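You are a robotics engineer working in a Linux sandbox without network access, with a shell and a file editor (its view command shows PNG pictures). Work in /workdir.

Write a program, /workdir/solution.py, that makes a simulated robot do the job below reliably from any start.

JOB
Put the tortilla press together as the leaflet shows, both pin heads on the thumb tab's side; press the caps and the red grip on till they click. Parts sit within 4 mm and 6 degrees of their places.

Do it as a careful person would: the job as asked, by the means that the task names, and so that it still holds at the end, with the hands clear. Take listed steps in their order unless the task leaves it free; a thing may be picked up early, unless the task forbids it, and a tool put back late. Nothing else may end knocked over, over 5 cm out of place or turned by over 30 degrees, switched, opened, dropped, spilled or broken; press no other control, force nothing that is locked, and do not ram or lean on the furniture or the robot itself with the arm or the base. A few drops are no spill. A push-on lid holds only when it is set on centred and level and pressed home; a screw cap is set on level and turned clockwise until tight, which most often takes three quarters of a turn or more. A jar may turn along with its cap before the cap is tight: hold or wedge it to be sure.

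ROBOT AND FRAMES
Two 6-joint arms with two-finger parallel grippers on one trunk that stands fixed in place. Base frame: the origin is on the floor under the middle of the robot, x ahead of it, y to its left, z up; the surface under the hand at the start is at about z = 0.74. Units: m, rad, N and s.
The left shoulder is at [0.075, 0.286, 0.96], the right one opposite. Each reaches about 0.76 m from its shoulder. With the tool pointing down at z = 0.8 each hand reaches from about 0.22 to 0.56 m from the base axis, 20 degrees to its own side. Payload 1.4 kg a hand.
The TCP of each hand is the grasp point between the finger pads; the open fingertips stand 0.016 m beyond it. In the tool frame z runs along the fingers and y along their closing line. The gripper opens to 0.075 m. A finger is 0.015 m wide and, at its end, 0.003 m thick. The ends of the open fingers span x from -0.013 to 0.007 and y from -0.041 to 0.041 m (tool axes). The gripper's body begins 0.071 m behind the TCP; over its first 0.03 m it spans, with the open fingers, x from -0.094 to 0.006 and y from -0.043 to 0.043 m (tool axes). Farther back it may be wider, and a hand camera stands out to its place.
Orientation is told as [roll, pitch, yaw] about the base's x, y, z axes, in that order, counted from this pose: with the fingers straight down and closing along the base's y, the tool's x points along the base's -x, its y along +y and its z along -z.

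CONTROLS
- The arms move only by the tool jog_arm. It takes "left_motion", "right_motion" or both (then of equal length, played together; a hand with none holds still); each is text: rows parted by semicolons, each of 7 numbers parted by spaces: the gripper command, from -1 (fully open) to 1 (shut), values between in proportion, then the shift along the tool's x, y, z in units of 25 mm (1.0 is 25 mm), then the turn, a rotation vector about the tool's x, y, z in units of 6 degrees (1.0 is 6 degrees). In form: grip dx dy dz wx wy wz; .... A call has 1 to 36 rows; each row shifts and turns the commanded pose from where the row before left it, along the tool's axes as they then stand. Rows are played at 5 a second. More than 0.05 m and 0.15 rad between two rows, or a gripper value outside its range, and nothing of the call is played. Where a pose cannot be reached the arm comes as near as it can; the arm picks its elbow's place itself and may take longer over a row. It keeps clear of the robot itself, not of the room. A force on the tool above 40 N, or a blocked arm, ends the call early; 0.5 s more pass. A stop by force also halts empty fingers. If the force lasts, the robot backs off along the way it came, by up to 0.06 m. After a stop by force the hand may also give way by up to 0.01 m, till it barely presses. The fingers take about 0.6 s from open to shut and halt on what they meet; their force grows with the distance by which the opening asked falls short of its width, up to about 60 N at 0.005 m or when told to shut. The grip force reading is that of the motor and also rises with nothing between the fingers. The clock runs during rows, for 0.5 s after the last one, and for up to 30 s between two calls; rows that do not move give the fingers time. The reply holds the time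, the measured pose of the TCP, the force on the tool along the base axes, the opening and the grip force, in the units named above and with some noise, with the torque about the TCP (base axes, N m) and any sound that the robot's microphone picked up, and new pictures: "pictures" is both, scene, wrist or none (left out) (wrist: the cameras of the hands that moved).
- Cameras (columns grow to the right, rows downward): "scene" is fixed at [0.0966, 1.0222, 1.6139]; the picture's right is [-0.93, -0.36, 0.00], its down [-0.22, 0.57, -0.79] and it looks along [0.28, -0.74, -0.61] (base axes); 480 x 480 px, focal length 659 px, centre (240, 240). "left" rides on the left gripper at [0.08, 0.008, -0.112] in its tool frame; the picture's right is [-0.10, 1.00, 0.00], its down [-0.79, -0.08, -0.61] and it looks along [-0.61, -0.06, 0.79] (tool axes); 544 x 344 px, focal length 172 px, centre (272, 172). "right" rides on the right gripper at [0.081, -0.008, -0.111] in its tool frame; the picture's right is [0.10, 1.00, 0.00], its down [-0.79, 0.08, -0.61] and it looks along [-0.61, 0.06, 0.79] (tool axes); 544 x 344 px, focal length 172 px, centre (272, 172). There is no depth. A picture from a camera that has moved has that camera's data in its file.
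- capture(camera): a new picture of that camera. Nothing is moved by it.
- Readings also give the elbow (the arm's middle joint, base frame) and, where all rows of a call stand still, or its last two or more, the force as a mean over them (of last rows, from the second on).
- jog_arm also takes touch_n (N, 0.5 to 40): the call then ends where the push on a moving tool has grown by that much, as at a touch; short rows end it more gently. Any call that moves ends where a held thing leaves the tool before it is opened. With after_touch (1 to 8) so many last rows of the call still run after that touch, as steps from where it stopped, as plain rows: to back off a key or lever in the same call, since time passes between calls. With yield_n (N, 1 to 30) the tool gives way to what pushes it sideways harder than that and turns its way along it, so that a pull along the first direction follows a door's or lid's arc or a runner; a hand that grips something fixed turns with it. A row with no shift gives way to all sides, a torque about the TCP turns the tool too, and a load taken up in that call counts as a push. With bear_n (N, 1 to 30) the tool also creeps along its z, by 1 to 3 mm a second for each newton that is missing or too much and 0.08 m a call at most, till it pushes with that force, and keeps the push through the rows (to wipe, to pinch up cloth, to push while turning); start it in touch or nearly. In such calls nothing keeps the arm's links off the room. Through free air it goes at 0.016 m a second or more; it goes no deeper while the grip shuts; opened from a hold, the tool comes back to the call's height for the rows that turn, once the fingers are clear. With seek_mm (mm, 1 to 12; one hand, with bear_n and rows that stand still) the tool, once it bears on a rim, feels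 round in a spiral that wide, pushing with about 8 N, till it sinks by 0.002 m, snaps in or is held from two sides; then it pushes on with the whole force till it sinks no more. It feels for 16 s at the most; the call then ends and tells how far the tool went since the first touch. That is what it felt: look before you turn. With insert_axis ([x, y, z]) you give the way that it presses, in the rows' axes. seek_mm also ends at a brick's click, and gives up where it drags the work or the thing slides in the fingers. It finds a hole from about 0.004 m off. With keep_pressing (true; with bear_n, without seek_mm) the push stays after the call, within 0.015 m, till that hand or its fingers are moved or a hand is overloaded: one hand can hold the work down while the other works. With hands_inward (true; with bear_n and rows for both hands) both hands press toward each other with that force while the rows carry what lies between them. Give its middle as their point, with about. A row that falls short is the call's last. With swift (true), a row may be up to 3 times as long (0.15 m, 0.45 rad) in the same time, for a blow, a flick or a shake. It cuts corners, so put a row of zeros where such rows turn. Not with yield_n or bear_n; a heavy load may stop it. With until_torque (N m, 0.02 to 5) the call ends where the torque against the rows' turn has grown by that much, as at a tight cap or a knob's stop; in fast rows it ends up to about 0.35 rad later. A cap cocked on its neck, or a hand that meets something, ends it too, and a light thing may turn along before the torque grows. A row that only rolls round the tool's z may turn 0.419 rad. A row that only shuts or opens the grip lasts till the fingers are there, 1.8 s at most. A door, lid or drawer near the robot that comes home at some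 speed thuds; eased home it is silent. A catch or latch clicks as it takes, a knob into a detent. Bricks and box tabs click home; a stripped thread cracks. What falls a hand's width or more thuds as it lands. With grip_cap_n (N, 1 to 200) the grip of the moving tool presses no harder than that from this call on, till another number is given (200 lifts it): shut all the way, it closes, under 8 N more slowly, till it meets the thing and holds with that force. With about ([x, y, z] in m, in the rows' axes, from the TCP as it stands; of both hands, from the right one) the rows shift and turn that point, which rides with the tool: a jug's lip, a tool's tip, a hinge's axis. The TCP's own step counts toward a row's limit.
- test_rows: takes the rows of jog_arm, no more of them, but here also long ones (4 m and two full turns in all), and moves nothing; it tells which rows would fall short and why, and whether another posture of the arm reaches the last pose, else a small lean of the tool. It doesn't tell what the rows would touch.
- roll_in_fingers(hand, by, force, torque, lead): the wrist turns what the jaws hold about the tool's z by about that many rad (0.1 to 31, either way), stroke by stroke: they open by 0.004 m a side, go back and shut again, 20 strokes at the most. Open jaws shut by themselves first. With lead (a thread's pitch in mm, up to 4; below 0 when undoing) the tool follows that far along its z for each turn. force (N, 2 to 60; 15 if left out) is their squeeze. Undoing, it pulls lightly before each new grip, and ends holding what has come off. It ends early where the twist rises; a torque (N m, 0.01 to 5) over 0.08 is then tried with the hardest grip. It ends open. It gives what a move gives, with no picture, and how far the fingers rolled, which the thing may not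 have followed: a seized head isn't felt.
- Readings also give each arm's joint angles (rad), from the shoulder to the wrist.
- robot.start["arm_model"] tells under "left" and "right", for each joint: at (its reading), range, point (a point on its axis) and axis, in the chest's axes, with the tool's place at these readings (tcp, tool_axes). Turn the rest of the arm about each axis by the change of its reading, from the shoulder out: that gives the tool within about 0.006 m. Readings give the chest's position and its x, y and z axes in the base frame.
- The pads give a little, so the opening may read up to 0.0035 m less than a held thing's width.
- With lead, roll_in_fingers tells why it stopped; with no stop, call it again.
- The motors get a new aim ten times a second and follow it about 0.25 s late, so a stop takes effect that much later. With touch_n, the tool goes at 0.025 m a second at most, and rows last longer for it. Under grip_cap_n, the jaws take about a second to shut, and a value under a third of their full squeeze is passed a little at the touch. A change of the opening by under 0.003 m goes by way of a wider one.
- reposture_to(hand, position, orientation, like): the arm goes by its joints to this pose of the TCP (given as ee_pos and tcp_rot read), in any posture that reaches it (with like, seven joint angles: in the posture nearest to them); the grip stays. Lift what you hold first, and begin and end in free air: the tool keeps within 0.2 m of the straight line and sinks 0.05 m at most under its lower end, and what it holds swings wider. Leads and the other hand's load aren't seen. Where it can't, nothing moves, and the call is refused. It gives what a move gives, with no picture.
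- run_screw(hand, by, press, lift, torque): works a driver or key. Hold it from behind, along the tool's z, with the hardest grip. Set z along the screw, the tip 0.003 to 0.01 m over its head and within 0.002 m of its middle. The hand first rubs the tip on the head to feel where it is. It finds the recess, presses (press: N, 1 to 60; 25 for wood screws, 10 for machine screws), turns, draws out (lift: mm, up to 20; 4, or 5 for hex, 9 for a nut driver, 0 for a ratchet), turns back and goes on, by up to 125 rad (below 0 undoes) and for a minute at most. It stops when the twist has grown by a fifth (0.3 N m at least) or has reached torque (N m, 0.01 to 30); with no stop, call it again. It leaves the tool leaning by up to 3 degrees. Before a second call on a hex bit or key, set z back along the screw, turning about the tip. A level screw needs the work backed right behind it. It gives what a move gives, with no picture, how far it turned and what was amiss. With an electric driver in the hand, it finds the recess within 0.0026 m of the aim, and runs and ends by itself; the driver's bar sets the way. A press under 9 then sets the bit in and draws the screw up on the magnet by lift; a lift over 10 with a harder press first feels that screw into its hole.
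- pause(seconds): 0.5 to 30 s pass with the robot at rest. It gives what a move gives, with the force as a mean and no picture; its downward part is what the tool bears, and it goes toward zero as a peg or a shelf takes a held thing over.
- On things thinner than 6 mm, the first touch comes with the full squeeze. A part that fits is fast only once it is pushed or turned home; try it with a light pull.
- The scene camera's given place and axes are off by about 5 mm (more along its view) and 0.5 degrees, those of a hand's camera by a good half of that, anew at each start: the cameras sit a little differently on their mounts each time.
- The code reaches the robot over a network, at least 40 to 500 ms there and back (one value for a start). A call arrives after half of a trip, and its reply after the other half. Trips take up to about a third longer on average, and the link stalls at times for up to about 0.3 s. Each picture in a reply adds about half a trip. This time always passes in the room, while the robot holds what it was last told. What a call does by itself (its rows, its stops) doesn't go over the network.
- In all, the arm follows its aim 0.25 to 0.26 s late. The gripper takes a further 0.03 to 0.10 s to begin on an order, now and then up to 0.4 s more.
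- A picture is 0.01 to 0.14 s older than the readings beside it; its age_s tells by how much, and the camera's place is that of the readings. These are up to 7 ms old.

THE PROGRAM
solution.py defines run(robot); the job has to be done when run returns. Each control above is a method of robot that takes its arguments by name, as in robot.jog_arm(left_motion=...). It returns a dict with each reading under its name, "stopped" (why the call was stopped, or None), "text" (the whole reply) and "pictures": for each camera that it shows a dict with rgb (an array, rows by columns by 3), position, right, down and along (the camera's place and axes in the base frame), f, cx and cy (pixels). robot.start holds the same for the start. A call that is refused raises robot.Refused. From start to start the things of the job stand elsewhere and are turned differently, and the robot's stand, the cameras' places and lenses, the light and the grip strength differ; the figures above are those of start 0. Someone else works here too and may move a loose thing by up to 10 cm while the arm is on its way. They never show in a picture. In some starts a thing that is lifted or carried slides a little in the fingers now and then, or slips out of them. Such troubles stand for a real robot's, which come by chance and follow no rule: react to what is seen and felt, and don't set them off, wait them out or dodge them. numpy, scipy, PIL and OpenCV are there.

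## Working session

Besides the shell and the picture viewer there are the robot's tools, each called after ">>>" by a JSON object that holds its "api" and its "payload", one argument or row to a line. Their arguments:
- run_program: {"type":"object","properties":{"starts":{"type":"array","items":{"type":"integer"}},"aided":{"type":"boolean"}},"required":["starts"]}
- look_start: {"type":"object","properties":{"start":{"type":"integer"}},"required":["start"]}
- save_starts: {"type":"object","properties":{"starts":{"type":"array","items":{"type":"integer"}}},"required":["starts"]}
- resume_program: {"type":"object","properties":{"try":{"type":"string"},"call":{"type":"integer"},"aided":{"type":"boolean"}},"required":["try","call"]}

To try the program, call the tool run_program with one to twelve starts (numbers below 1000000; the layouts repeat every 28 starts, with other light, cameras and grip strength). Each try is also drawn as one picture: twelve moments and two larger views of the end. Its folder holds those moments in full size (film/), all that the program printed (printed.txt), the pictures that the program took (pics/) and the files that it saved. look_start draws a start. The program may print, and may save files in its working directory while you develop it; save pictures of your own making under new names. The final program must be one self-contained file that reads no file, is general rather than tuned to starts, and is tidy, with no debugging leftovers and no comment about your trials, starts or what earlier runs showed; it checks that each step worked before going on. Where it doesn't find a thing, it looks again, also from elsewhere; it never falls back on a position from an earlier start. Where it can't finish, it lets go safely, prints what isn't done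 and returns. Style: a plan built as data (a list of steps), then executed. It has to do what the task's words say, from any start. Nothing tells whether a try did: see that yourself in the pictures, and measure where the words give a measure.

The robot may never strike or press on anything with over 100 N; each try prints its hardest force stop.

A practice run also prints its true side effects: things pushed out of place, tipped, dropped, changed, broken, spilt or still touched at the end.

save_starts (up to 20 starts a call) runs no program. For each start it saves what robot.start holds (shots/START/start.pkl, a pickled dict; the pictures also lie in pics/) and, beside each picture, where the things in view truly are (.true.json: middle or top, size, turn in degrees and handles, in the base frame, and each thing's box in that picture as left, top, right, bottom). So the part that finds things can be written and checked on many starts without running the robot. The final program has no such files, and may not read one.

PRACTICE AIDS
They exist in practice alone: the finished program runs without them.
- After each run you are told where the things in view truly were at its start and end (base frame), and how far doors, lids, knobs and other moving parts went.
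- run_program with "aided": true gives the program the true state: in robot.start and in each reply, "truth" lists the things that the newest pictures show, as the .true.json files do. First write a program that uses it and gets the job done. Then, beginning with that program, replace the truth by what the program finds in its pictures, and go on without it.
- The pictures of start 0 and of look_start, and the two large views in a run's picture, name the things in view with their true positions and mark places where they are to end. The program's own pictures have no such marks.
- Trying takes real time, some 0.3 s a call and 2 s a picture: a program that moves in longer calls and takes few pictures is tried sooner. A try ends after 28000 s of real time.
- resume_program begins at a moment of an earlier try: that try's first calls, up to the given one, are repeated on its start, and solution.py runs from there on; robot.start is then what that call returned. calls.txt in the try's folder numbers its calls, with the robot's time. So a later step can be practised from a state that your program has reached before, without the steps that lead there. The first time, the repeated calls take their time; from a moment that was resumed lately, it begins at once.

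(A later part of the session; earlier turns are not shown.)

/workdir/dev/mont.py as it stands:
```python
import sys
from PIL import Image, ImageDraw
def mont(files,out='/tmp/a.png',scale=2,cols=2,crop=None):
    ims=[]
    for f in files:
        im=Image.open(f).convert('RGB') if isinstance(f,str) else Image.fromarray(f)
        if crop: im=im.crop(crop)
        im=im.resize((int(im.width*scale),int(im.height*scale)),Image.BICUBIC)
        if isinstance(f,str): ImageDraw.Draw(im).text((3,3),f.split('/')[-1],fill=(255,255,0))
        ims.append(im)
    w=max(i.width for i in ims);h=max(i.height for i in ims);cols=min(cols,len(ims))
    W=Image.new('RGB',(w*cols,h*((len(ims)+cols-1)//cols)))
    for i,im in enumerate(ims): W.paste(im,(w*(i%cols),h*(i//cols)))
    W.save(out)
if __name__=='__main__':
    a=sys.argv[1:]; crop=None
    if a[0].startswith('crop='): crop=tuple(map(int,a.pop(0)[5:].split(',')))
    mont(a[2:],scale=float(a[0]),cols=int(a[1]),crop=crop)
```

View /workdir/runs/028_start0/film.png

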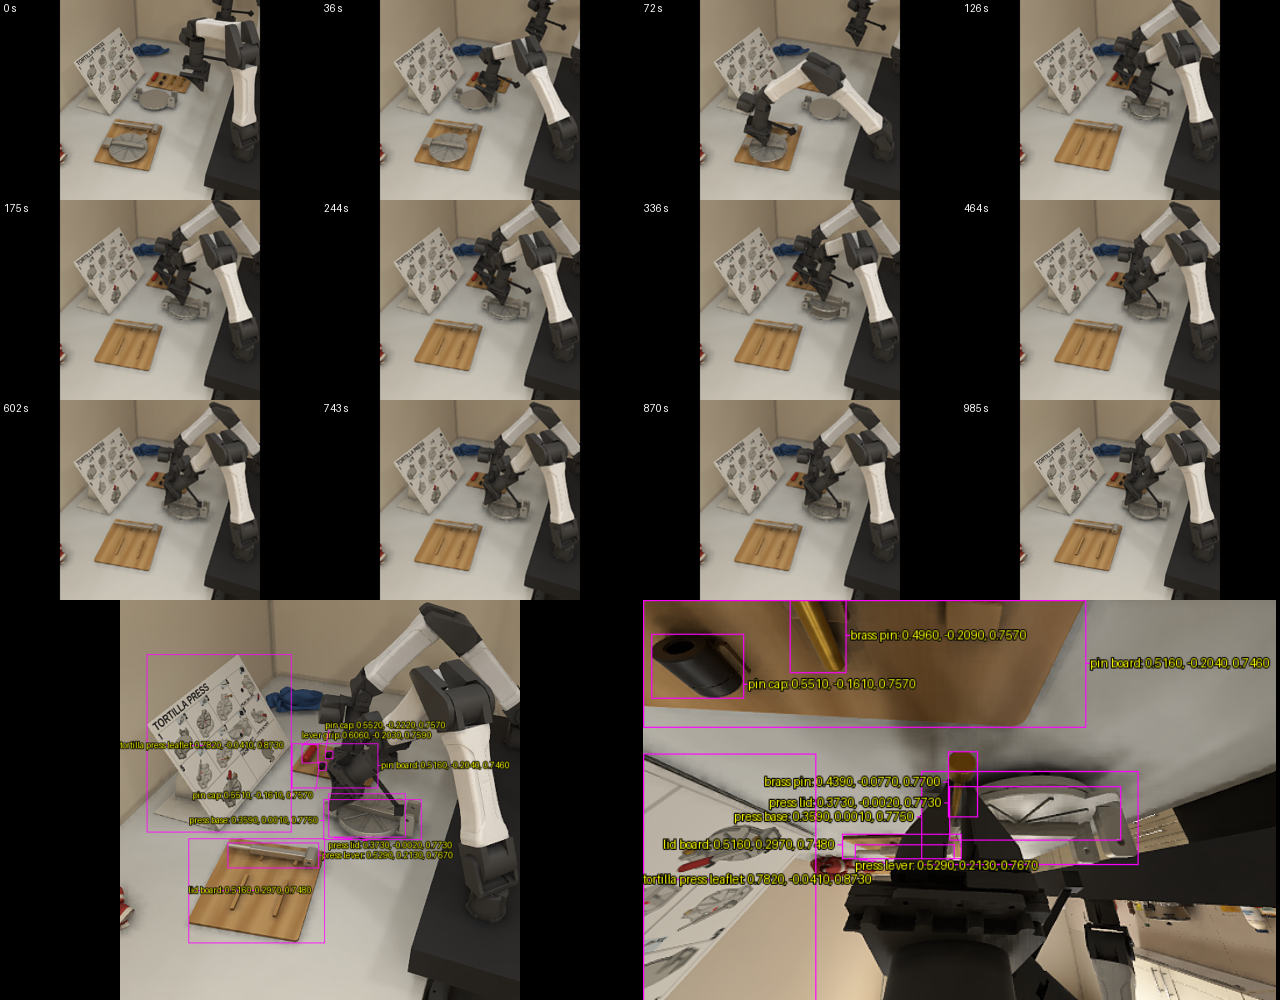

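```bash
cd /workdir; cut -c1-220 runs/028_start0/dev.txt | sed -n 330,641p | grep -v '^[0-9]* jog_' | sed 's/ \+/ /g'
```

```text
> recover
> withdraw left
> withdraw right
 506 look l2.0/1.0 base 0.77 [354.1 5.2 740.3] [ 0.1 0. -0.1] x1
 509 look l0.7/0.1 r1.0/0.3 far pin 0.84/0.84 ~[ 0.6 -90.4 28.7] [ 0.5 0.1 -0.1] H[22.4 0. -1.3] [155. 0.2 -89.5] | base 0.76/0.82 [354. 5.3 740.3] [ 0.1 0. -0.1] x1
> steer right 1.5
 512 look l0.1/0.0 r0.6/0.2 far pin 0.80/0.83 ~[ 1.1 -87.4 -0.6] [-0.1 -0.2 -0.2] H[22.2 0.1 -1. ] [155. 0.2 -89.5] | base 0.76/0.82 [354. 5.3 740.3] [ 0.1 0. -0.1] x2
 trim 3 calls 1.4 -> 1.3 [-1.7 -1.1 -2.2]
 517 look l0.3/0.1 r1.3/0.3 far pin 0.83/0.83 ~[ 1.3 -87.9 0.4] [-0.3 -0.2 -0.4] H[22.2 0.1 -0.8] [154.9 0.2 -89.5] | base 0.72/0.80 [354. 5.3 740.3] [ 0.1 0. -0.1] x2
< steer 1.7
> steer right 0.8
 520 look l0.2/0.0 r1.3/0.2 far pin 0.88/0.83 ~[ -2.2 -77.3 -4.2] [-0.1 0.5 0.3] H[22. 0.1 -0.6] [154.9 0.3 -89.4] | base 0.74/0.84 [354. 5.3 740.3] [ 0.1 0. -0.1] x1
 trim 3 calls 4.8 -> 0.6 [ 6. 1.6 -2.2]
 525 look l0.1/0.0 r1.0/0.2 far pin 0.87/0.85 ~[ -1.1 -76.7 -0.4] [ 0.1 0.4 -0.2] H[21.9 0.1 -0.4] [154.9 0.3 -89.4] | base 0.76/0.84 [354. 5.3 740.3] [ 0.1 0. -0.1] x1
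 trim 3 calls 1.8 -> 0.5 [ 1.5 -0.7 -2.2]
 530 look l0.2/0.1 r1.1/0.2 far pin 0.86/0.84 ~[ -0.7 -77.5 0.8] [ 0.1 -0.1 -0.3] H[21.9 0.1 -0.5] [154.9 0.3 -89.4] | base 0.69/0.83 [354. 5.2 740.3] [ 0.1 0. -0.1] x2
 trim 1 calls 1.2 -> 0.5 [-1.8 -0.4 -0.5]
 533 look l0.1/0.0 r0.4/0.1 far pin 0.88/0.83 ~[ -0.6 -77.5 0.9] [-0. -0.1 -0.2] H[21.9 0.1 -0.5] [154.8 0.3 -89.3] | base 0.68/0.84 [354. 5.2 740.3] [ 0.1 0. -0.1] x1
 trim 12 calls 1.2 -> 1.3 [ 3.9 1.1 -3.1]
 547 look l0.4/0.0 r0.6/0.1 far pin 0.86/0.82 ~[ -0.9 -77.3 0.8] [-0. -0.1 0. ] H[22. 0.1 -0.5] [154.8 0.3 -89.3] | base 0.69/0.83 [354. 5.2 740.3] [ 0.1 0. -0.1] x1
< steer 1.4
> feed right 37
 551 look l0.0/0.0 r1.2/0.2 far pin 0.83/0.83 ~[ 2.5 -74.1 4.3] [-0.1 -0.7 0.1] H[22. 0.1 -0.7] [154.5 0.3 -89.3] | base 0.71/0.79 [354. 5.3 740.3] [ 0.1 0. -0. ] x2
 555 look l0.0/0.0 r0.2/0.1 far pin 0.86/0.85 ~[ 1.2 -72.5 -0. ] [-0.4 -0.1 -0.3] H[22. 0.1 -0.8] [154.3 0.3 -89.3] | base 0.72/0.83 [354.1 5.3 740.3] [ 0.1 0. -0. ] x1
 559 look l0.1/0.0 r0.2/0.1 far pin 0.84/0.81 ~[ 0.6 -67.7 0. ] [ 0.6 -0.4 0.1] H[22.1 0.1 -0.7] [154.6 0.3 -89.3] | base 0.74/0.83 [354.1 5.3 740.3] [ 0.1 0. -0. ] x1
 563 look l0.2/0.0 r0.1/0.1 far pin 0.83/0.82 ~[ 0.6 -62.3 0.1] [0.1 0.1 0. ] H[22.2 0.1 -0.7] [154.8 0.3 -89.3] | base 0.71/0.82 [354. 5.2 740.3] [ 0.1 0. -0. ] x1
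 567 look l0.1/0.0 r0.3/0.1 far pin 0.86/0.83 ~[ 0.5 -56.8 -0.1] [-0.1 -0.3 0.2] H[22.3 0.1 -0.9] [154.7 0.3 -89.3] | base 0.70/0.84 [354. 5.2 740.3] [ 0.1 0. -0. ] x1
 571 look l0.0/0.0 r0.4/0.0 far pin 0.86/0.84 ~[ 0.5 -55.4 -0.1] [-0.1 0. -0.4] H[22.3 0.1 -1.1] [154.7 0.3 -89.3] | base 0.68/0.83 [354. 5.2 740.3] [ 0.1 0. -0. ] x1
 575 look l0.0/0.0 r0.9/0.1 far pin 0.82/0.86 ~[ 0.5 -50.9 -0.3] [-0.2 0.1 0.1] H[22.3 0.1 -1.3] [154.4 0.3 -89.3] | base 0.71/0.83 [354. 5.3 740.3] [0.1 0. 0. ] x1
 579 look l0.1/0.0 r0.4/0.1 far pin 0.83/0.87 ~[ 0.4 -48.1 -0.4] [-0.2 0. -0.2] H[22.4 0.1 -1.6] [154.3 0.3 -89.3] | base 0.72/0.86 [354.1 5.3 740.3] [0.1 0. 0. ] x1
 583 look l0.1/0.0 r0.4/0.1 far pin 0.83/0.86 ~[ 0.4 -46.9 -0.5] [-0. -0.1 -0.1] H[22.5 0.1 -1.8] [154.1 0.4 -89.3] | base 0.72/0.86 [354.1 5.4 740.3] [0.1 0. 0. ] x1
 587 look l0.1/0.0 r0.3/0.0 far pin 0.78/0.86 ~[ 0.4 -46.4 -0.6] [ 0.1 -0.2 0. ] H[22.6 0.1 -1.8] [154. 0.4 -89.2] | base 0.72/0.87 [354.1 5.3 740.3] [0.1 0. 0. ] x2
 591 look l0.1/0.0 r0.4/0.1 far pin 0.83/0.87 ~[ 0.3 -46.5 -0.5] [-0. 0. 0.] H[22.6 0.1 -2. ] [154. 0.4 -89.2] | base 0.71/0.85 [354. 5.3 740.3] [0.1 0. 0. ] x1
 595 look l0.0/0.0 r0.6/0.1 far pin 0.82/0.85 ~[ 0.3 -46.6 -0.5] [-0. -0. 0.] H[22.7 0.1 -2.1] [153.9 0.4 -89.2] | base 0.70/0.85 [354. 5.3 740.3] [0.1 0. 0. ] x1
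 599 look l0.0/0.0 r1.0/0.2 far pin 0.83/0.85 ~[ 0.3 -46.5 -0.6] [ 0.1 -0.3 0.1] H[22.7 0.2 -2.1] [153.9 0.4 -89.2] | base 0.69/0.86 [354. 5.3 740.3] [ 0.1 0. -0. ] x1
 603 look l0.0/0.0 r0.4/0.1 far pin 0.80/0.86 ~[ 0.4 -46.8 -0.5] [ 0.1 -0.3 0. ] H[22.7 0.2 -2.2] [153.8 0.4 -89.2] | base 0.70/0.86 [354.1 5.3 740.3] [ 0.1 0. -0. ] x1
 607 look l0.2/0.0 r1.2/0.1 far pin 0.82/0.86 ~[ 0.3 -47.2 -0.4] [-0. 0.1 0.1] H[22.7 0.2 -2.3] [153.7 0.4 -89.2] | base 0.75/0.86 [354. 5.1 740.3] [ 0.1 0. -0.1] x1
 611 look l0.6/0.0 r1.1/0.1 far pin 0.81/0.86 ~[ 0. -47.8 -0.3] [-0. 0.4 0.3] H[22.7 0.2 -2.4] [153.6 0.4 -89.2] | base 0.73/0.82 [354.4 4.3 740.3] [ 0.1 0. -0.5] x1
 614 look l0.8/0.0 r0.4/0.2 far pin 0.77/0.86 ~[ -0.2 -47.9 -0.2] [-0.2 0.4 0.7] H[22.7 0.2 -2.5] [153.5 0.4 -89.2] | base 0.74/0.83 [355.1 3.2 740.3] [ 0.1 0. -1.1] x1
< feed 0.0
!! 614 push the far pin through from the thumb tab's side: the far pin sticks 48 mm before its place
> recover
> withdraw left
> withdraw right
 621 look l2.0/0.2 base 0.72 [355.1 3.2 740.3] [ 0.1 0. -1.1] x1
 624 look l0.6/0.2 r1.9/0.2 far pin 0.84/0.84 ~[ 1.6 -90.8 29.9] [ 0.4 -0.1 -0.2] H[22.5 0.1 -2.1] [153.6 0.3 -89.3] | base 0.69/0.82 [355.2 3.3 740.3] [ 0.1 0. -1.1] x1
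> steer right 1.5
 627 look l0.1/0.0 r1.1/0.1 far pin 0.80/0.86 ~[ 0.7 -88.6 2.2] [ 0.2 -0.2 0.1] H[22.5 0.1 -2.1] [153.5 0.3 -89.4] | base 0.67/0.81 [355.1 3.3 740.3] [ 0.1 0. -1.1] x1
 trim 2 calls 2.8 -> 0.7 [-0.6 -1.4 -1.7]
 631 look l0.2/0.1 r1.3/0.2 far pin 0.84/0.87 ~[ -0.5 -84.9 -1. ] [0.1 0.1 0.1] H[22.3 0.1 -1.8] [153.6 0.3 -89.3] | base 0.76/0.83 [355.2 3.4 740.3] [ 0.1 0. -1.1] x1
< steer 2.3
> steer right 0.8
 634 look l0.1/0.0 r0.9/0.1 far pin 0.87/0.88 ~[ -1.7 -80.4 -2.7] [-0.6 0.2 -0.1] H[22.2 0.1 -1.6] [153.7 0.3 -89.3] | base 0.73/0.81 [355.2 3.4 740.3] [ 0.1 0. -1.1] x1
 trim 10 calls 4.0 -> 0.3 [-2.1 -1.3 -1. ]
 646 look l0.4/0.1 r0.9/0.1 far pin 0.91/0.88 ~[ -0.6 -76.4 -0.1] [ 0. -0.1 0.1] H[22.1 0.1 -1.5] [153.7 0.3 -89.3] | base 0.74/0.84 [355.2 3.4 740.3] [ 0.1 0. -1.1] x1
 trim 1 calls 1.7 -> 0.5 [ 0.9 0.8 -1. ]
 649 look l0.0/0.0 r1.2/0.1 far pin 0.91/0.88 ~[ -0.4 -76.4 0.1] [ 0. -0.1 0.2] H[22.1 0.2 -1.4] [153.7 0.4 -89.3] | base 0.73/0.84 [355.2 3.4 740.3] [ 0.1 0. -1.1] x1
 trim 2 calls 1.6 -> 0.5 [ 0.1 1.1 -3. ]
 653 look l0.1/0.0 r0.5/0.1 far pin 0.89/0.88 ~[ 0.1 -76.8 0.2] [ 0.1 -0.2 0.1] H[22. 0.2 -1.4] [153.7 0.4 -89.2] | base 0.73/0.83 [355.2 3.4 740.3] [ 0.1 0. -1.1] x1
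 trim 1 calls 1.2 -> 0.6 [-1.1 -0.8 -2.9]
 656 look l0.1/0.0 r0.2/0.0 far pin 0.89/0.87 ~[ -0.3 -77.1 0.3] [ 0. -0. 0.1] H[22. 0.2 -1.3] [153.8 0.4 -89.2] | base 0.74/0.83 [355.2 3.4 740.3] [ 0.1 0. -1.1] x1
< steer 1.0
> feed right 37
 660 look l0.3/0.1 r2.3/0.3 far pin 0.85/0.88 ~[ 2.6 -75.9 2.6] [ 0.3 -0.3 -0.4] H[22. 0.2 -1.3] [153.8 0.4 -89.2] | base 0.74/0.84 [355.1 3.4 740.3] [ 0.1 0. -1. ] x1
 664 look l0.1/0.1 r1.3/0.3 far pin 0.86/0.88 ~[ 0.8 -71. -0.2] [-0.1 0.1 -0.2] H[21.9 0.2 -1.2] [153.9 0.4 -89.2] | base 0.76/0.82 [355.2 3.3 740.3] [ 0.1 0. -0.9] x1
 668 look l0.1/0.0 r0.7/0.1 far pin 0.79/0.87 ~[ 1.1 -67.3 -0. ] [ 0.1 -0.3 -0.1] H[21.8 0.2 -1. ] [154. 0.4 -89.2] | base 0.76/0.83 [355.1 3.3 740.3] [ 0.1 0. -0.9] x2
 672 look l0.2/0.1 r1.3/0.5 far pin 0.84/0.84 ~[ 0.8 -65.3 0.3] [-0. -0.2 -0.6] H[21.9 0.2 -1. ] [154.2 0.4 -89.2] | base 0.70/0.85 [355.1 3.4 740.3] [ 0.1 0. -1. ] x2
 676 look l0.1/0.0 r0.3/0.1 far pin 0.84/0.84 ~[ 0.8 -61.9 0.3] [-0.1 0.3 -0.5] H[21.9 0.2 -1. ] [154.3 0.4 -89.1] | base 0.71/0.85 [355.1 3.4 740.3] [ 0.1 0. -1. ] x1
 680 look l0.1/0.0 r1.1/0.2 far pin 0.88/0.83 ~[ 0.8 -61.5 0.2] [ 0.1 -0.1 -0.1] H[22. 0.2 -1.1] [154.3 0.4 -89.1] | base 0.71/0.83 [355.1 3.4 740.3] [ 0.1 0. -1. ] x1
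 684 look l0.0/0.0 r0.7/0.2 far pin 0.89/0.84 ~[ 0.5 -55.9 0.2] [-0.1 -0.6 0.4] H[22. 0.1 -1.2] [154.4 0.4 -89.1] | base 0.71/0.85 [355.1 3.4 740.3] [ 0.1 0. -1. ] x1
 688 look l0.3/0.0 r0.3/0.1 far pin 0.87/0.85 ~[ 0.6 -55.8 0.2] [-0.1 0.1 -0.5] H[22.1 0.1 -1.3] [154.4 0.4 -89.1] | base 0.68/0.84 [355.2 3.4 740.3] [ 0.1 0. -1. ] x1
 692 look l0.1/0.0 r0.3/0.0 far pin 0.87/0.84 ~[ 0.6 -55.7 0.3] [-0.1 -0.2 0.1] H[22.1 0.1 -1.3] [154.3 0.4 -89.1] | base 0.71/0.85 [355.2 3.4 740.3] [ 0.1 0. -1.1] x1
 696 look l0.0/0.0 r0.5/0.0 far pin 0.87/0.84 ~[ 0.6 -55.6 0.4] [ 0.1 -0.2 0. ] H[22.1 0.1 -1.4] [154.4 0.4 -89.1] | base 0.73/0.84 [355.2 3.3 740.3] [ 0.1 0. -1.1] x1
 700 look l0.1/0.0 r0.3/0.0 far pin 0.85/0.85 ~[ 0.5 -55.5 0.4] [ 0.4 -0.1 0. ] H[22.1 0.1 -1.4] [154.4 0.4 -89.1] | base 0.69/0.84 [355.2 3.3 740.3] [ 0.1 0. -1.1] x1
 704 look l0.0/0.0 r1.1/0.2 far pin 0.89/0.84 ~[ 0.6 -55.5 0.3] [ 0.3 0.1 -0.1] H[22.1 0.1 -1.5] [154.4 0.4 -89.1] | base 0.67/0.84 [355.1 3.3 740.3] [ 0.1 0. -1.1] x1
 708 look l0.4/0.0 r0.5/0.1 far pin 0.89/0.85 ~[ 0.5 -55.3 0.4] [ 0.3 0. -0.2] H[22.2 0.1 -1.6] [154.4 0.4 -89.1] | base 0.67/0.83 [355.1 3.3 740.3] [ 0.1 0. -1.1] x1
 712 look l0.0/0.0 r0.3/0.0 far pin 0.87/0.84 ~[ 0.4 -55. 0.2] [ 0.1 -0.1 0. ] H[22.2 0.1 -1.6] [154.4 0.4 -89.1] | base 0.67/0.83 [355. 3.2 740.3] [ 0.1 0. -1.1] x1
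 716 look l0.0/0.0 r0.3/0.0 far pin 0.87/0.84 ~[ 0.4 -54.9 0.5] [ 0.1 -0.2 0.1] H[22.2 0.1 -1.6] [154.4 0.4 -89.1] | base 0.70/0.84 [355.1 3.3 740.3] [ 0.1 0. -1.1] x1
 720 look l0.0/0.0 r0.5/0.0 far pin 0.89/0.83 ~[ 0.3 -55. 0.4] [ 0. -0.1 0. ] H[22.2 0.2 -1.8] [154.3 0.4 -89.1] | base 0.69/0.83 [355. 3.2 740.3] [ 0.1 0. -1.1] x1
 722 look l0.0/0.0 r0.1/0.0 far pin 0.87/0.84 ~[ 0.3 -55. 0.4] [ 0. -0.1 0. ] H[22.2 0.2 -1.8] [154.3 0.5 -89. ] | base 0.69/0.83 [355. 3.2 740.3] [ 0.1 0. -1.1] x1
< feed 0.0
!! 722 push the far pin through from the thumb tab's side: the far pin sticks 55 mm before its place
> recover
> withdraw left
> withdraw right
 729 look l1.9/0.1 base 0.75 [355. 3.2 740.3] [ 0.1 0. -1.1] x1
 732 look l0.5/0.1 r0.7/0.4 far pin 0.69/0.83 ~[ -0.1 -89.2 27.8] [0.7 0.1 0.2] H[21.9 0.1 -1.2] [154.9 0.5 -89. ] | base 0.76/0.83 [355. 3.2 740.3] [ 0.1 0. -1.1] x2
> steer right 1.5
 735 look l0.1/0.1 r0.5/0.2 far pin 0.77/0.85 ~[ 0.3 -88.2 -0.2] [-0.6 0.2 -0.4] H[22. 0.1 -1.3] [154.4 0.4 -89.1] | base 0.76/0.81 [355.1 3.2 740.3] [ 0.1 0. -1.1] x1
 trim 3 calls 1.3 -> 0.5 [ 1.6 0. -1.6]
 740 look l0.4/0.0 r0.9/0.2 far pin 0.81/0.86 ~[ -0. -85.3 -0.6] [ 0. -0.1 0.1] H[21.9 0.1 -1.2] [154.3 0.4 -89.1] | base 0.76/0.83 [355.1 3.2 740.3] [ 0.1 0. -1.1] x1
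< steer 1.8
> steer right 0.8
 743 look l0.1/0.0 r0.9/0.1 far pin 0.92/0.86 ~[ -3.3 -78.2 -3.1] [-0.3 0.5 -0. ] H[21.8 0.1 -1.2] [154.1 0.5 -89. ] | base 0.74/0.84 [355.1 3.2 740.3] [ 0.1 0. -1.1] x1
 trim 12 calls 4.6 -> 1.4 [-2.4 0. 0.1]
 757 look l1.3/0.8 r0.6/0.2 far pin 0.84/0.87 ~[ -0.5 -76.7 0.6] [-0.1 -0.1 -0.1] H[21.9 0.1 -1.3] [154.1 0.5 -89. ] | base 0.72/0.82 [355.1 3.2 740.3] [ 0.1 0. -1.1] x1
 trim 11 calls 1.5 -> 0.7 [ 2. 1.1 -0.6]
 770 look l0.2/0.2 r1.7/0.2 far pin 0.87/0.86 ~[ -1.1 -76.4 1.2] [ 0.1 -0. 0. ] H[22. 0.1 -1.4] [154. 0.5 -89. ] | base 0.74/0.82 [355.1 3.2 740.3] [ 0.1 0. -1.1] x1
 trim 3 calls 2.3 -> 0.7 [-4. -1.6 -0.5]
 775 look l0.2/0.0 r1.0/0.1 far pin 0.90/0.86 ~[ -0.3 -78. 0.6] [ 0.1 -0. 0.1] H[22. 0.1 -1.4] [154. 0.5 -89. ] | base 0.75/0.82 [355.1 3.3 740.3] [ 0.1 0. -1.1] x1
< steer 0.7
> feed right 37
 779 look l0.1/0.1 r1.6/0.3 far pin 0.84/0.86 ~[ 3. -75.6 3.2] [-0.1 -0.4 -0.3] H[22. 0.1 -1.7] [153.5 0.5 -89. ] | base 0.75/0.80 [355.1 3.2 740.3] [ 0.1 0. -1.1] x1
 783 look l0.0/0.0 r0.6/0.1 far pin 0.83/0.87 ~[ 1.2 -73.3 -0.4] [-0.5 -0.1 -0.3] H[22.1 0.1 -1.9] [153.2 0.5 -89. ] | base 0.77/0.80 [355.1 3.3 740.3] [ 0.1 0. -1. ] x1
 787 look l0.2/0.0 r0.4/0.2 far pin 0.87/0.87 ~[ 1.1 -72. 0.3] [ 0.2 -0.2 -0.4] H[22.3 0.2 -1.9] [153.6 0.5 -88.9] | base 0.74/0.82 [355.2 3.3 740.3] [ 0.1 0. -1.1] x1
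 791 look l0.0/0.0 r0.6/0.2 far pin 0.85/0.82 ~[ 1.2 -63.9 0.5] [ 0.6 -0.4 0.4] H[22.4 0.1 -1.9] [153.8 0.5 -88.9] | base 0.73/0.83 [355.3 3.3 740.3] [ 0.1 0. -1.1] x1
 795 look l0.0/0.0 r0.6/0.1 far pin 0.88/0.83 ~[ 1.1 -59.7 0.3] [ 0.2 -0.2 -0.2] H[22.4 0.1 -1.9] [153.9 0.5 -88.9] | base 0.74/0.83 [355.4 3.4 740.3] [ 0.1 0. -1.1] x1
 799 look l0.0/0.0 r0.3/0.1 far pin 0.88/0.84 ~[ 0.9 -56.8 0.3] [-0.1 -0. -0.2] H[22.4 0.1 -2.1] [153.9 0.5 -88.9] | base 0.73/0.81 [355.3 3.3 740.3] [ 0.1 0. -1. ] x1
 803 look l0.0/0.0 r0.4/0.0 far pin 0.84/0.84 ~[ 0.9 -53.3 0.3] [ 0. -0.1 0. ] H[22.5 0.1 -2.3] [153.9 0.5 -88.9] | base 0.75/0.82 [355.3 3.4 740.3] [ 0.1 0. -1. ] x1
 807 look l0.1/0.0 r0.3/0.1 far pin 0.86/0.89 ~[ 0.7 -49.7 0.3] [ 0.1 -0.1 0.3] H[22.5 0.1 -2.4] [153.8 0.5 -88.9] | base 0.73/0.81 [355.3 3.3 740.3] [ 0.1 0. -1. ] x1
 811 look l0.0/0.0 r0.3/0.1 far pin 0.82/0.88 ~[ 0.8 -47.8 0.2] [-0.1 0.1 -0.3] H[22.6 0.1 -2.6] [153.7 0.5 -88.9] | base 0.73/0.83 [355.3 3.3 740.3] [ 0.1 0. -1. ] x1
 815 look l0.0/0.0 r0.3/0.1 far pin 0.79/0.89 ~[ 0.8 -45.8 0.1] [-0.1 -0.1 -0.1] H[22.6 0.1 -2.8] [153.6 0.5 -88.9] | base 0.72/0.83 [355.3 3.3 740.3] [ 0.1 0. -1. ] x1
 819 look l0.1/0.0 r0.2/0.0 far pin 0.74/0.90 ~[ 0.8 -45.7 -0. ] [-0.2 -0.1 -0.1] H[22.7 0.2 -2.9] [153.5 0.6 -88.9] | base 0.73/0.83 [355.4 3.4 740.3] [ 0.1 0. -1. ] x2
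 823 look l0.0/0.0 r0.7/0.1 far pin 0.75/0.88 ~[ 0.7 -44.4 -0.4] [ 0. -0.2 0.1] H[22.7 0.2 -3. ] [153.3 0.6 -88.9] | base 0.73/0.84 [355.3 3.4 740.3] [ 0.1 0. -1. ] x1
 827 look l0.0/0.0 r0.8/0.0 far pin 0.78/0.89 ~[ 0.8 -44.2 -0.2] [ 0.1 -0.2 0. ] H[22.8 0.2 -3.1] [153.3 0.6 -88.8] | base 0.74/0.84 [355.3 3.4 740.3] [ 0.1 0. -1. ] x1
 831 look l0.1/0.0 r0.1/0.0 far pin 0.82/0.88 ~[ 0.7 -44.3 -0.1] [ 0. -0.2 -0. ] H[22.8 0.2 -3.2] [153.2 0.6 -88.8] | base 0.73/0.83 [355.3 3.5 740.3] [ 0.1 0. -0.9] x1
 835 look l0.1/0.0 r0.1/0.0 far pin 0.80/0.89 ~[ 0.8 -44.4 -0.2] [-0.1 -0.2 0. ] H[22.8 0.2 -3.3] [153.1 0.6 -88.8] | base 0.70/0.83 [355.4 3.5 740.3] [ 0.1 0. -0.9] x1
 839 look l0.1/0.0 r0.9/0.2 far pin 0.81/0.88 ~[ 0.7 -44.3 -0.3] [-0.1 -0.2 -0. ] H[22.9 0.2 -3.4] [153. 0.6 -88.8] | base 0.70/0.83 [355.4 3.5 740.3] [ 0.1 0. -0.9] x1
 843 look l0.1/0.0 r0.6/0.1 far pin 0.81/0.89 ~[ 0.7 -44.5 -0.1] [ 0.1 -0. -0. ] H[22.9 0.2 -3.5] [153. 0.6 -88.8] | base 0.71/0.84 [355.4 3.4 740.3] [ 0.1 0. -0.9] x1
 846 look l0.0/0.0 r0.4/0.1 far pin 0.81/0.88 ~[ 0.6 -44.5 -0.1] [0.2 0. 0.1] H[22.9 0.2 -3.5] [153. 0.6 -88.8] | base 0.70/0.84 [355.4 3.3 740.3] [ 0.1 0. -0.9] x1
< feed 0.0
!! 846 push the far pin through from the thumb tab's side: the far pin sticks 44 mm before its place
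> recover
> withdraw left
> withdraw right
 853 look l1.0/0.1 base 0.75 [355.5 3.3 740.3] [ 0.1 0. -0.9] x1
 856 look l0.6/0.1 r1.1/0.5 far pin 0.83/0.83 ~[ 0.1 -89.4 29.1] [ 0.2 0.6 -0.1] H[22.5 0.1 -2.8] [153. 0.6 -88.8] | base 0.74/0.83 [355.6 3.2 740.2] [ 0.1 0. -1. ] x1
> steer right 1.5
 859 look l0.1/0.1 r1.3/0.2 far pin 0.78/0.86 ~[ -1.5 -89.8 1.6] [ 0.1 0.1 -0.1] H[22.5 0.1 -2.6] [153. 0.6 -88.9] | base 0.72/0.82 [355.6 3.2 740.2] [ 0.2 0. -1. ] x2
 trim 4 calls 3.5 -> 0.9 [ 0. 0.4 -1.7]
 865 look l0.4/0.1 r1.4/0.2 far pin 0.84/0.85 ~[ -0.7 -84.8 -1.3] [ 0.1 -0. 0.2] H[22.3 0.1 -2.3] [153. 0.6 -88.8] | base 0.73/0.84 [355.6 3.3 740.2] [ 0.2 0. -1. ] x1
< steer 2.6
> steer right 0.8
 868 look l0.1/0.0 r1.4/0.1 far pin 0.85/0.85 ~[ 3.6 -78.5 3.5] [ 0.3 -0.3 -0.1] H[22.2 0.1 -2.2] [153. 0.6 -88.8] | base 0.74/0.85 [355.6 3.3 740.2] [ 0.2 0. -0.9] x1
 trim 5 calls 5.0 -> 0.4 [-1.7 -0.5 -0.8]
 875 look l0.4/0.1 r1.1/0.2 far pin 0.90/0.87 ~[ -0.7 -77.8 -0.3] [ 0. 0. -0.3] H[22.2 0.1 -2.2] [153. 0.6 -88.8] | base 0.69/0.84 [355.6 3.3 740.2] [ 0.2 0. -0.9] x2
< steer 0.8
> feed right 37
 879 look l0.1/0.0 r0.8/0.2 far pin 0.88/0.85 ~[ 0.5 -73.8 1.1] [ 0.1 -0.3 0. ] H[22.2 0.1 -2.1] [153.1 0.6 -88.8] | base 0.69/0.82 [355.6 3.3 740.2] [ 0.2 0. -1. ] x1
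 883 look l0.0/0.0 r0.5/0.1 far pin 0.88/0.87 ~[ 1.1 -73.4 -1.5] [-0.5 0.1 -0.3] H[22.3 0.1 -2.2] [153.1 0.6 -88.8] | base 0.69/0.83 [355.6 3.3 740.2] [ 0.2 0. -0.9] x1
 887 look l0.3/0.0 r1.0/0.1 far pin 0.89/0.86 ~[ 1.3 -73.5 -1.5] [-0.8 0. -0.3] H[22.3 0.1 -2.3] [152.9 0.6 -88.8] | base 0.71/0.84 [355.6 3.3 740.2] [ 0.2 0. -0.9] x1
 891 look l0.0/0.0 r0.5/0.1 far pin 0.87/0.85 ~[ 1.2 -73.5 -1.3] [-0.2 -0.6 -0. ] H[22.3 0.1 -2.2] [153. 0.6 -88.8] | base 0.70/0.82 [355.6 3.3 740.2] [ 0.2 0. -0.9] x1
 895 look l0.1/0.0 r0.4/0.1 far pin 0.86/0.86 ~[ 1.1 -73.2 -0. ] [ 0.6 -0.2 -0.1] H[22.3 0.1 -2.2] [153.1 0.6 -88.8] | base 0.71/0.84 [355.6 3.3 740.2] [ 0.2 0. -0.9] x1
 899 look l0.1/0.0 r0.3/0.2 far pin 0.90/0.85 ~[ 0.3 -73.8 1.4] [ 0.5 0.3 -0.1] H[22.3 0.1 -2.2] [153.2 0.6 -88.8] | base 0.68/0.83 [355.6 3.3 740.2] [ 0.2 0. -0.9] x1
 903 look l0.1/0.0 r0.4/0.1 far pin 0.87/0.85 ~[ 0.4 -73.9 1.2] [ 0.1 -0. 0.1] H[22.3 0.1 -2.3] [153.1 0.6 -88.7] | base 0.69/0.82 [355.6 3.3 740.2] [ 0.2 0. -0.9] x1
 907 look l0.1/0.0 r0.4/0.1 far pin 0.87/0.85 ~[ 0.6 -74. 0.5] [-0.2 -0.3 0.1] H[22.3 0.1 -2.3] [153. 0.6 -88.7] | base 0.70/0.84 [355.7 3.4 740.2] [ 0.2 0. -0.9] x1
 911 look l0.0/0.0 r0.1/0.0 far pin 0.89/0.85 ~[ 0.7 -74.1 0.4] [-0.2 -0.3 0. ] H[22.3 0.1 -2.3] [152.9 0.6 -88.7] | base 0.70/0.83 [355.6 3.3 740.2] [ 0.2 0. -0.9] x1
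 915 look l0.1/0.0 r0.5/0.1 far pin 0.88/0.86 ~[ 0.5 -74.2 0.9] [ 0.1 -0.1 0. ] H[22.4 0.1 -2.4] [152.9 0.6 -88.7] | base 0.72/0.83 [355.6 3.3 740.2] [ 0.2 0. -0.9] x1
 919 look l0.0/0.0 r0.2/0.0 far pin 0.87/0.86 ~[ 0.3 -74.3 0.1] [ 0.3 -0.1 -0.2] H[22.4 0.1 -2.3] [153. 0.6 -88.7] | base 0.73/0.83 [355.6 3.3 740.2] [ 0.2 0. -0.8] x1
 922 look l0.1/0.0 r0.2/0.1 far pin 0.88/0.84 ~[-13.9 -74.5 0. ] [0.3 2.9 0.5] H[22.4 0.1 -2.3] [153.1 0.6 -88.7] | base 0.72/0.83 [355.6 3.3 740.2] [ 0.2 0. -0.8] x1
< feed 0.0
!! 922 push the far pin through from the thumb tab's side: the far pin sticks 74 mm before its place
!! 922 Not done 3
```

```bash
cd /workdir; python3 dev/mont.py 2 2 runs/028_start0/ov/0481_left.jpg runs/028_start0/ov/0481_right.jpg; ls runs/028_start0; head -5 runs/028_start0/calls.txt; ls -la --time-style=full-iso runs/028_start0/pics | sed -n '4,24p'
```

```text
calls.txt
dev.txt
film
film.png
ov
pics
printed.txt
rec.pkl
solution.py
state_1.pkl
state_2.pkl
state_3.pkl
1 1.4 s reposture_to
2 2.4 s jog_arm
3 3.6 s reposture_to
4 4.6 s jog_arm
5 4.7 s capture
-rw-r--r-- 1 agent agent    199 1970-01-01 00:00:00.000000000 +0000 000_left.json
-rw-r--r-- 1 agent agent 204117 1970-01-01 00:00:00.000000000 +0000 000_left.png
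-rw-r--r-- 1 agent agent    197 1970-01-01 00:00:00.000000000 +0000 000_right.json
-rw-r--r-- 1 agent agent 215038 1970-01-01 00:00:00.000000000 +0000 000_right.png
-rw-r--r-- 1 agent agent    199 1970-01-01 00:00:00.000000000 +0000 000_scene.json
-rw-r--r-- 1 agent agent 293767 1970-01-01 00:00:00.000000000 +0000 000_scene.png
-rw-r--r-- 1 agent agent    197 1970-01-01 00:00:00.000000000 +0000 005_left.json
-rw-r--r-- 1 agent agent 227170 1970-01-01 00:00:00.000000000 +0000 005_left.png
-rw-r--r-- 1 agent agent    198 1970-01-01 00:00:00.000000000 +0000 006_right.json
-rw-r--r-- 1 agent agent 228788 1970-01-01 00:00:00.000000000 +0000 006_right.png
-rw-r--r-- 1 agent agent    199 1970-01-01 00:00:00.000000000 +0000 016_left.json
-rw-r--r-- 1 agent agent 222953 1970-01-01 00:00:00.000000000 +0000 016_left.png
-rw-r--r-- 1 agent agent    198 1970-01-01 00:00:00.000000000 +0000 018_left.json
-rw-r--r-- 1 agent agent 220578 1970-01-01 00:00:00.000000000 +0000 018_left.png
-rw-r--r-- 1 agent agent    201 1970-01-01 00:00:00.000000000 +0000 022_left.json
-rw-r--r-- 1 agent agent 218637 1970-01-01 00:00:00.000000000 +0000 022_left.png
-rw-r--r-- 1 agent agent    199 1970-01-01 00:00:00.000000000 +0000 024_left.json
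-rw-r--r-- 1 agent agent 214348 1970-01-01 00:00:00.000000000 +0000 024_left.png
-rw-r--r-- 1 agent agent    201 1970-01-01 00:00:00.000000000 +0000 032_left.json
-rw-r--r-- 1 agent agent 215070 1970-01-01 00:00:00.000000000 +0000 032_left.png
-rw-r--r-- 1 agent agent    198 1970-01-01 00:00:00.000000000 +0000 034_left.json
```

View /tmp/a.png

```text
read_image /tmp/a.png failed: ret.returncode=1, ret.stderr=b'convert: the picture is 4352x1376 pixels; each side may be at most 4096\n'
```

```bash
cd /workdir; cat dev/mont.py dev/dbg.py; python3 dev/mont.py 1 1 runs/028_start0/ov/0481_left.jpg runs/028_start0/ov/0481_right.jpg
```

```text
import sys
from PIL import Image, ImageDraw
def mont(files,out='/tmp/a.png',scale=2,cols=2,crop=None):
    ims=[]
    for f in files:
        im=Image.open(f).convert('RGB') if isinstance(f,str) else Image.fromarray(f)
        if crop: im=im.crop(crop)
        im=im.resize((int(im.width*scale),int(im.height*scale)),Image.BICUBIC)
        if isinstance(f,str): ImageDraw.Draw(im).text((3,3),f.split('/')[-1],fill=(255,255,0))
        ims.append(im)
    w=max(i.width for i in ims);h=max(i.height for i in ims);cols=min(cols,len(ims))
    W=Image.new('RGB',(w*cols,h*((len(ims)+cols-1)//cols)))
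    for i,im in enumerate(ims): W.paste(im,(w*(i%cols),h*(i//cols)))
    W.save(out)
if __name__=='__main__':
    a=sys.argv[1:]; crop=None
    if a[0].startswith('crop='): crop=tuple(map(int,a.pop(0)[5:].split(',')))
    mont(a[2:],scale=float(a[0]),cols=int(a[1]),crop=crop)
def overlay(world,picture,scale=2):
    im=cv2.resize(picture.rgb,None,fx=scale,fy=scale,interpolation=cv2.INTER_CUBIC);C=inv(world.camera(picture.camera))
    for k,n in enumerate(world.things):
        if not world.knows(n): continue
        for u in picture.project(apply(C@world.pose(n),world.in_view(picture,n)[0])):
            x,y=((u+.5)*scale-.5).round().astype(int);im[y:y+1+scale//3,x:x+1+scale//3]=[(0,255,0),(0,0,255),(255,0,255),(0,255,255)][k%4]
    return im
```

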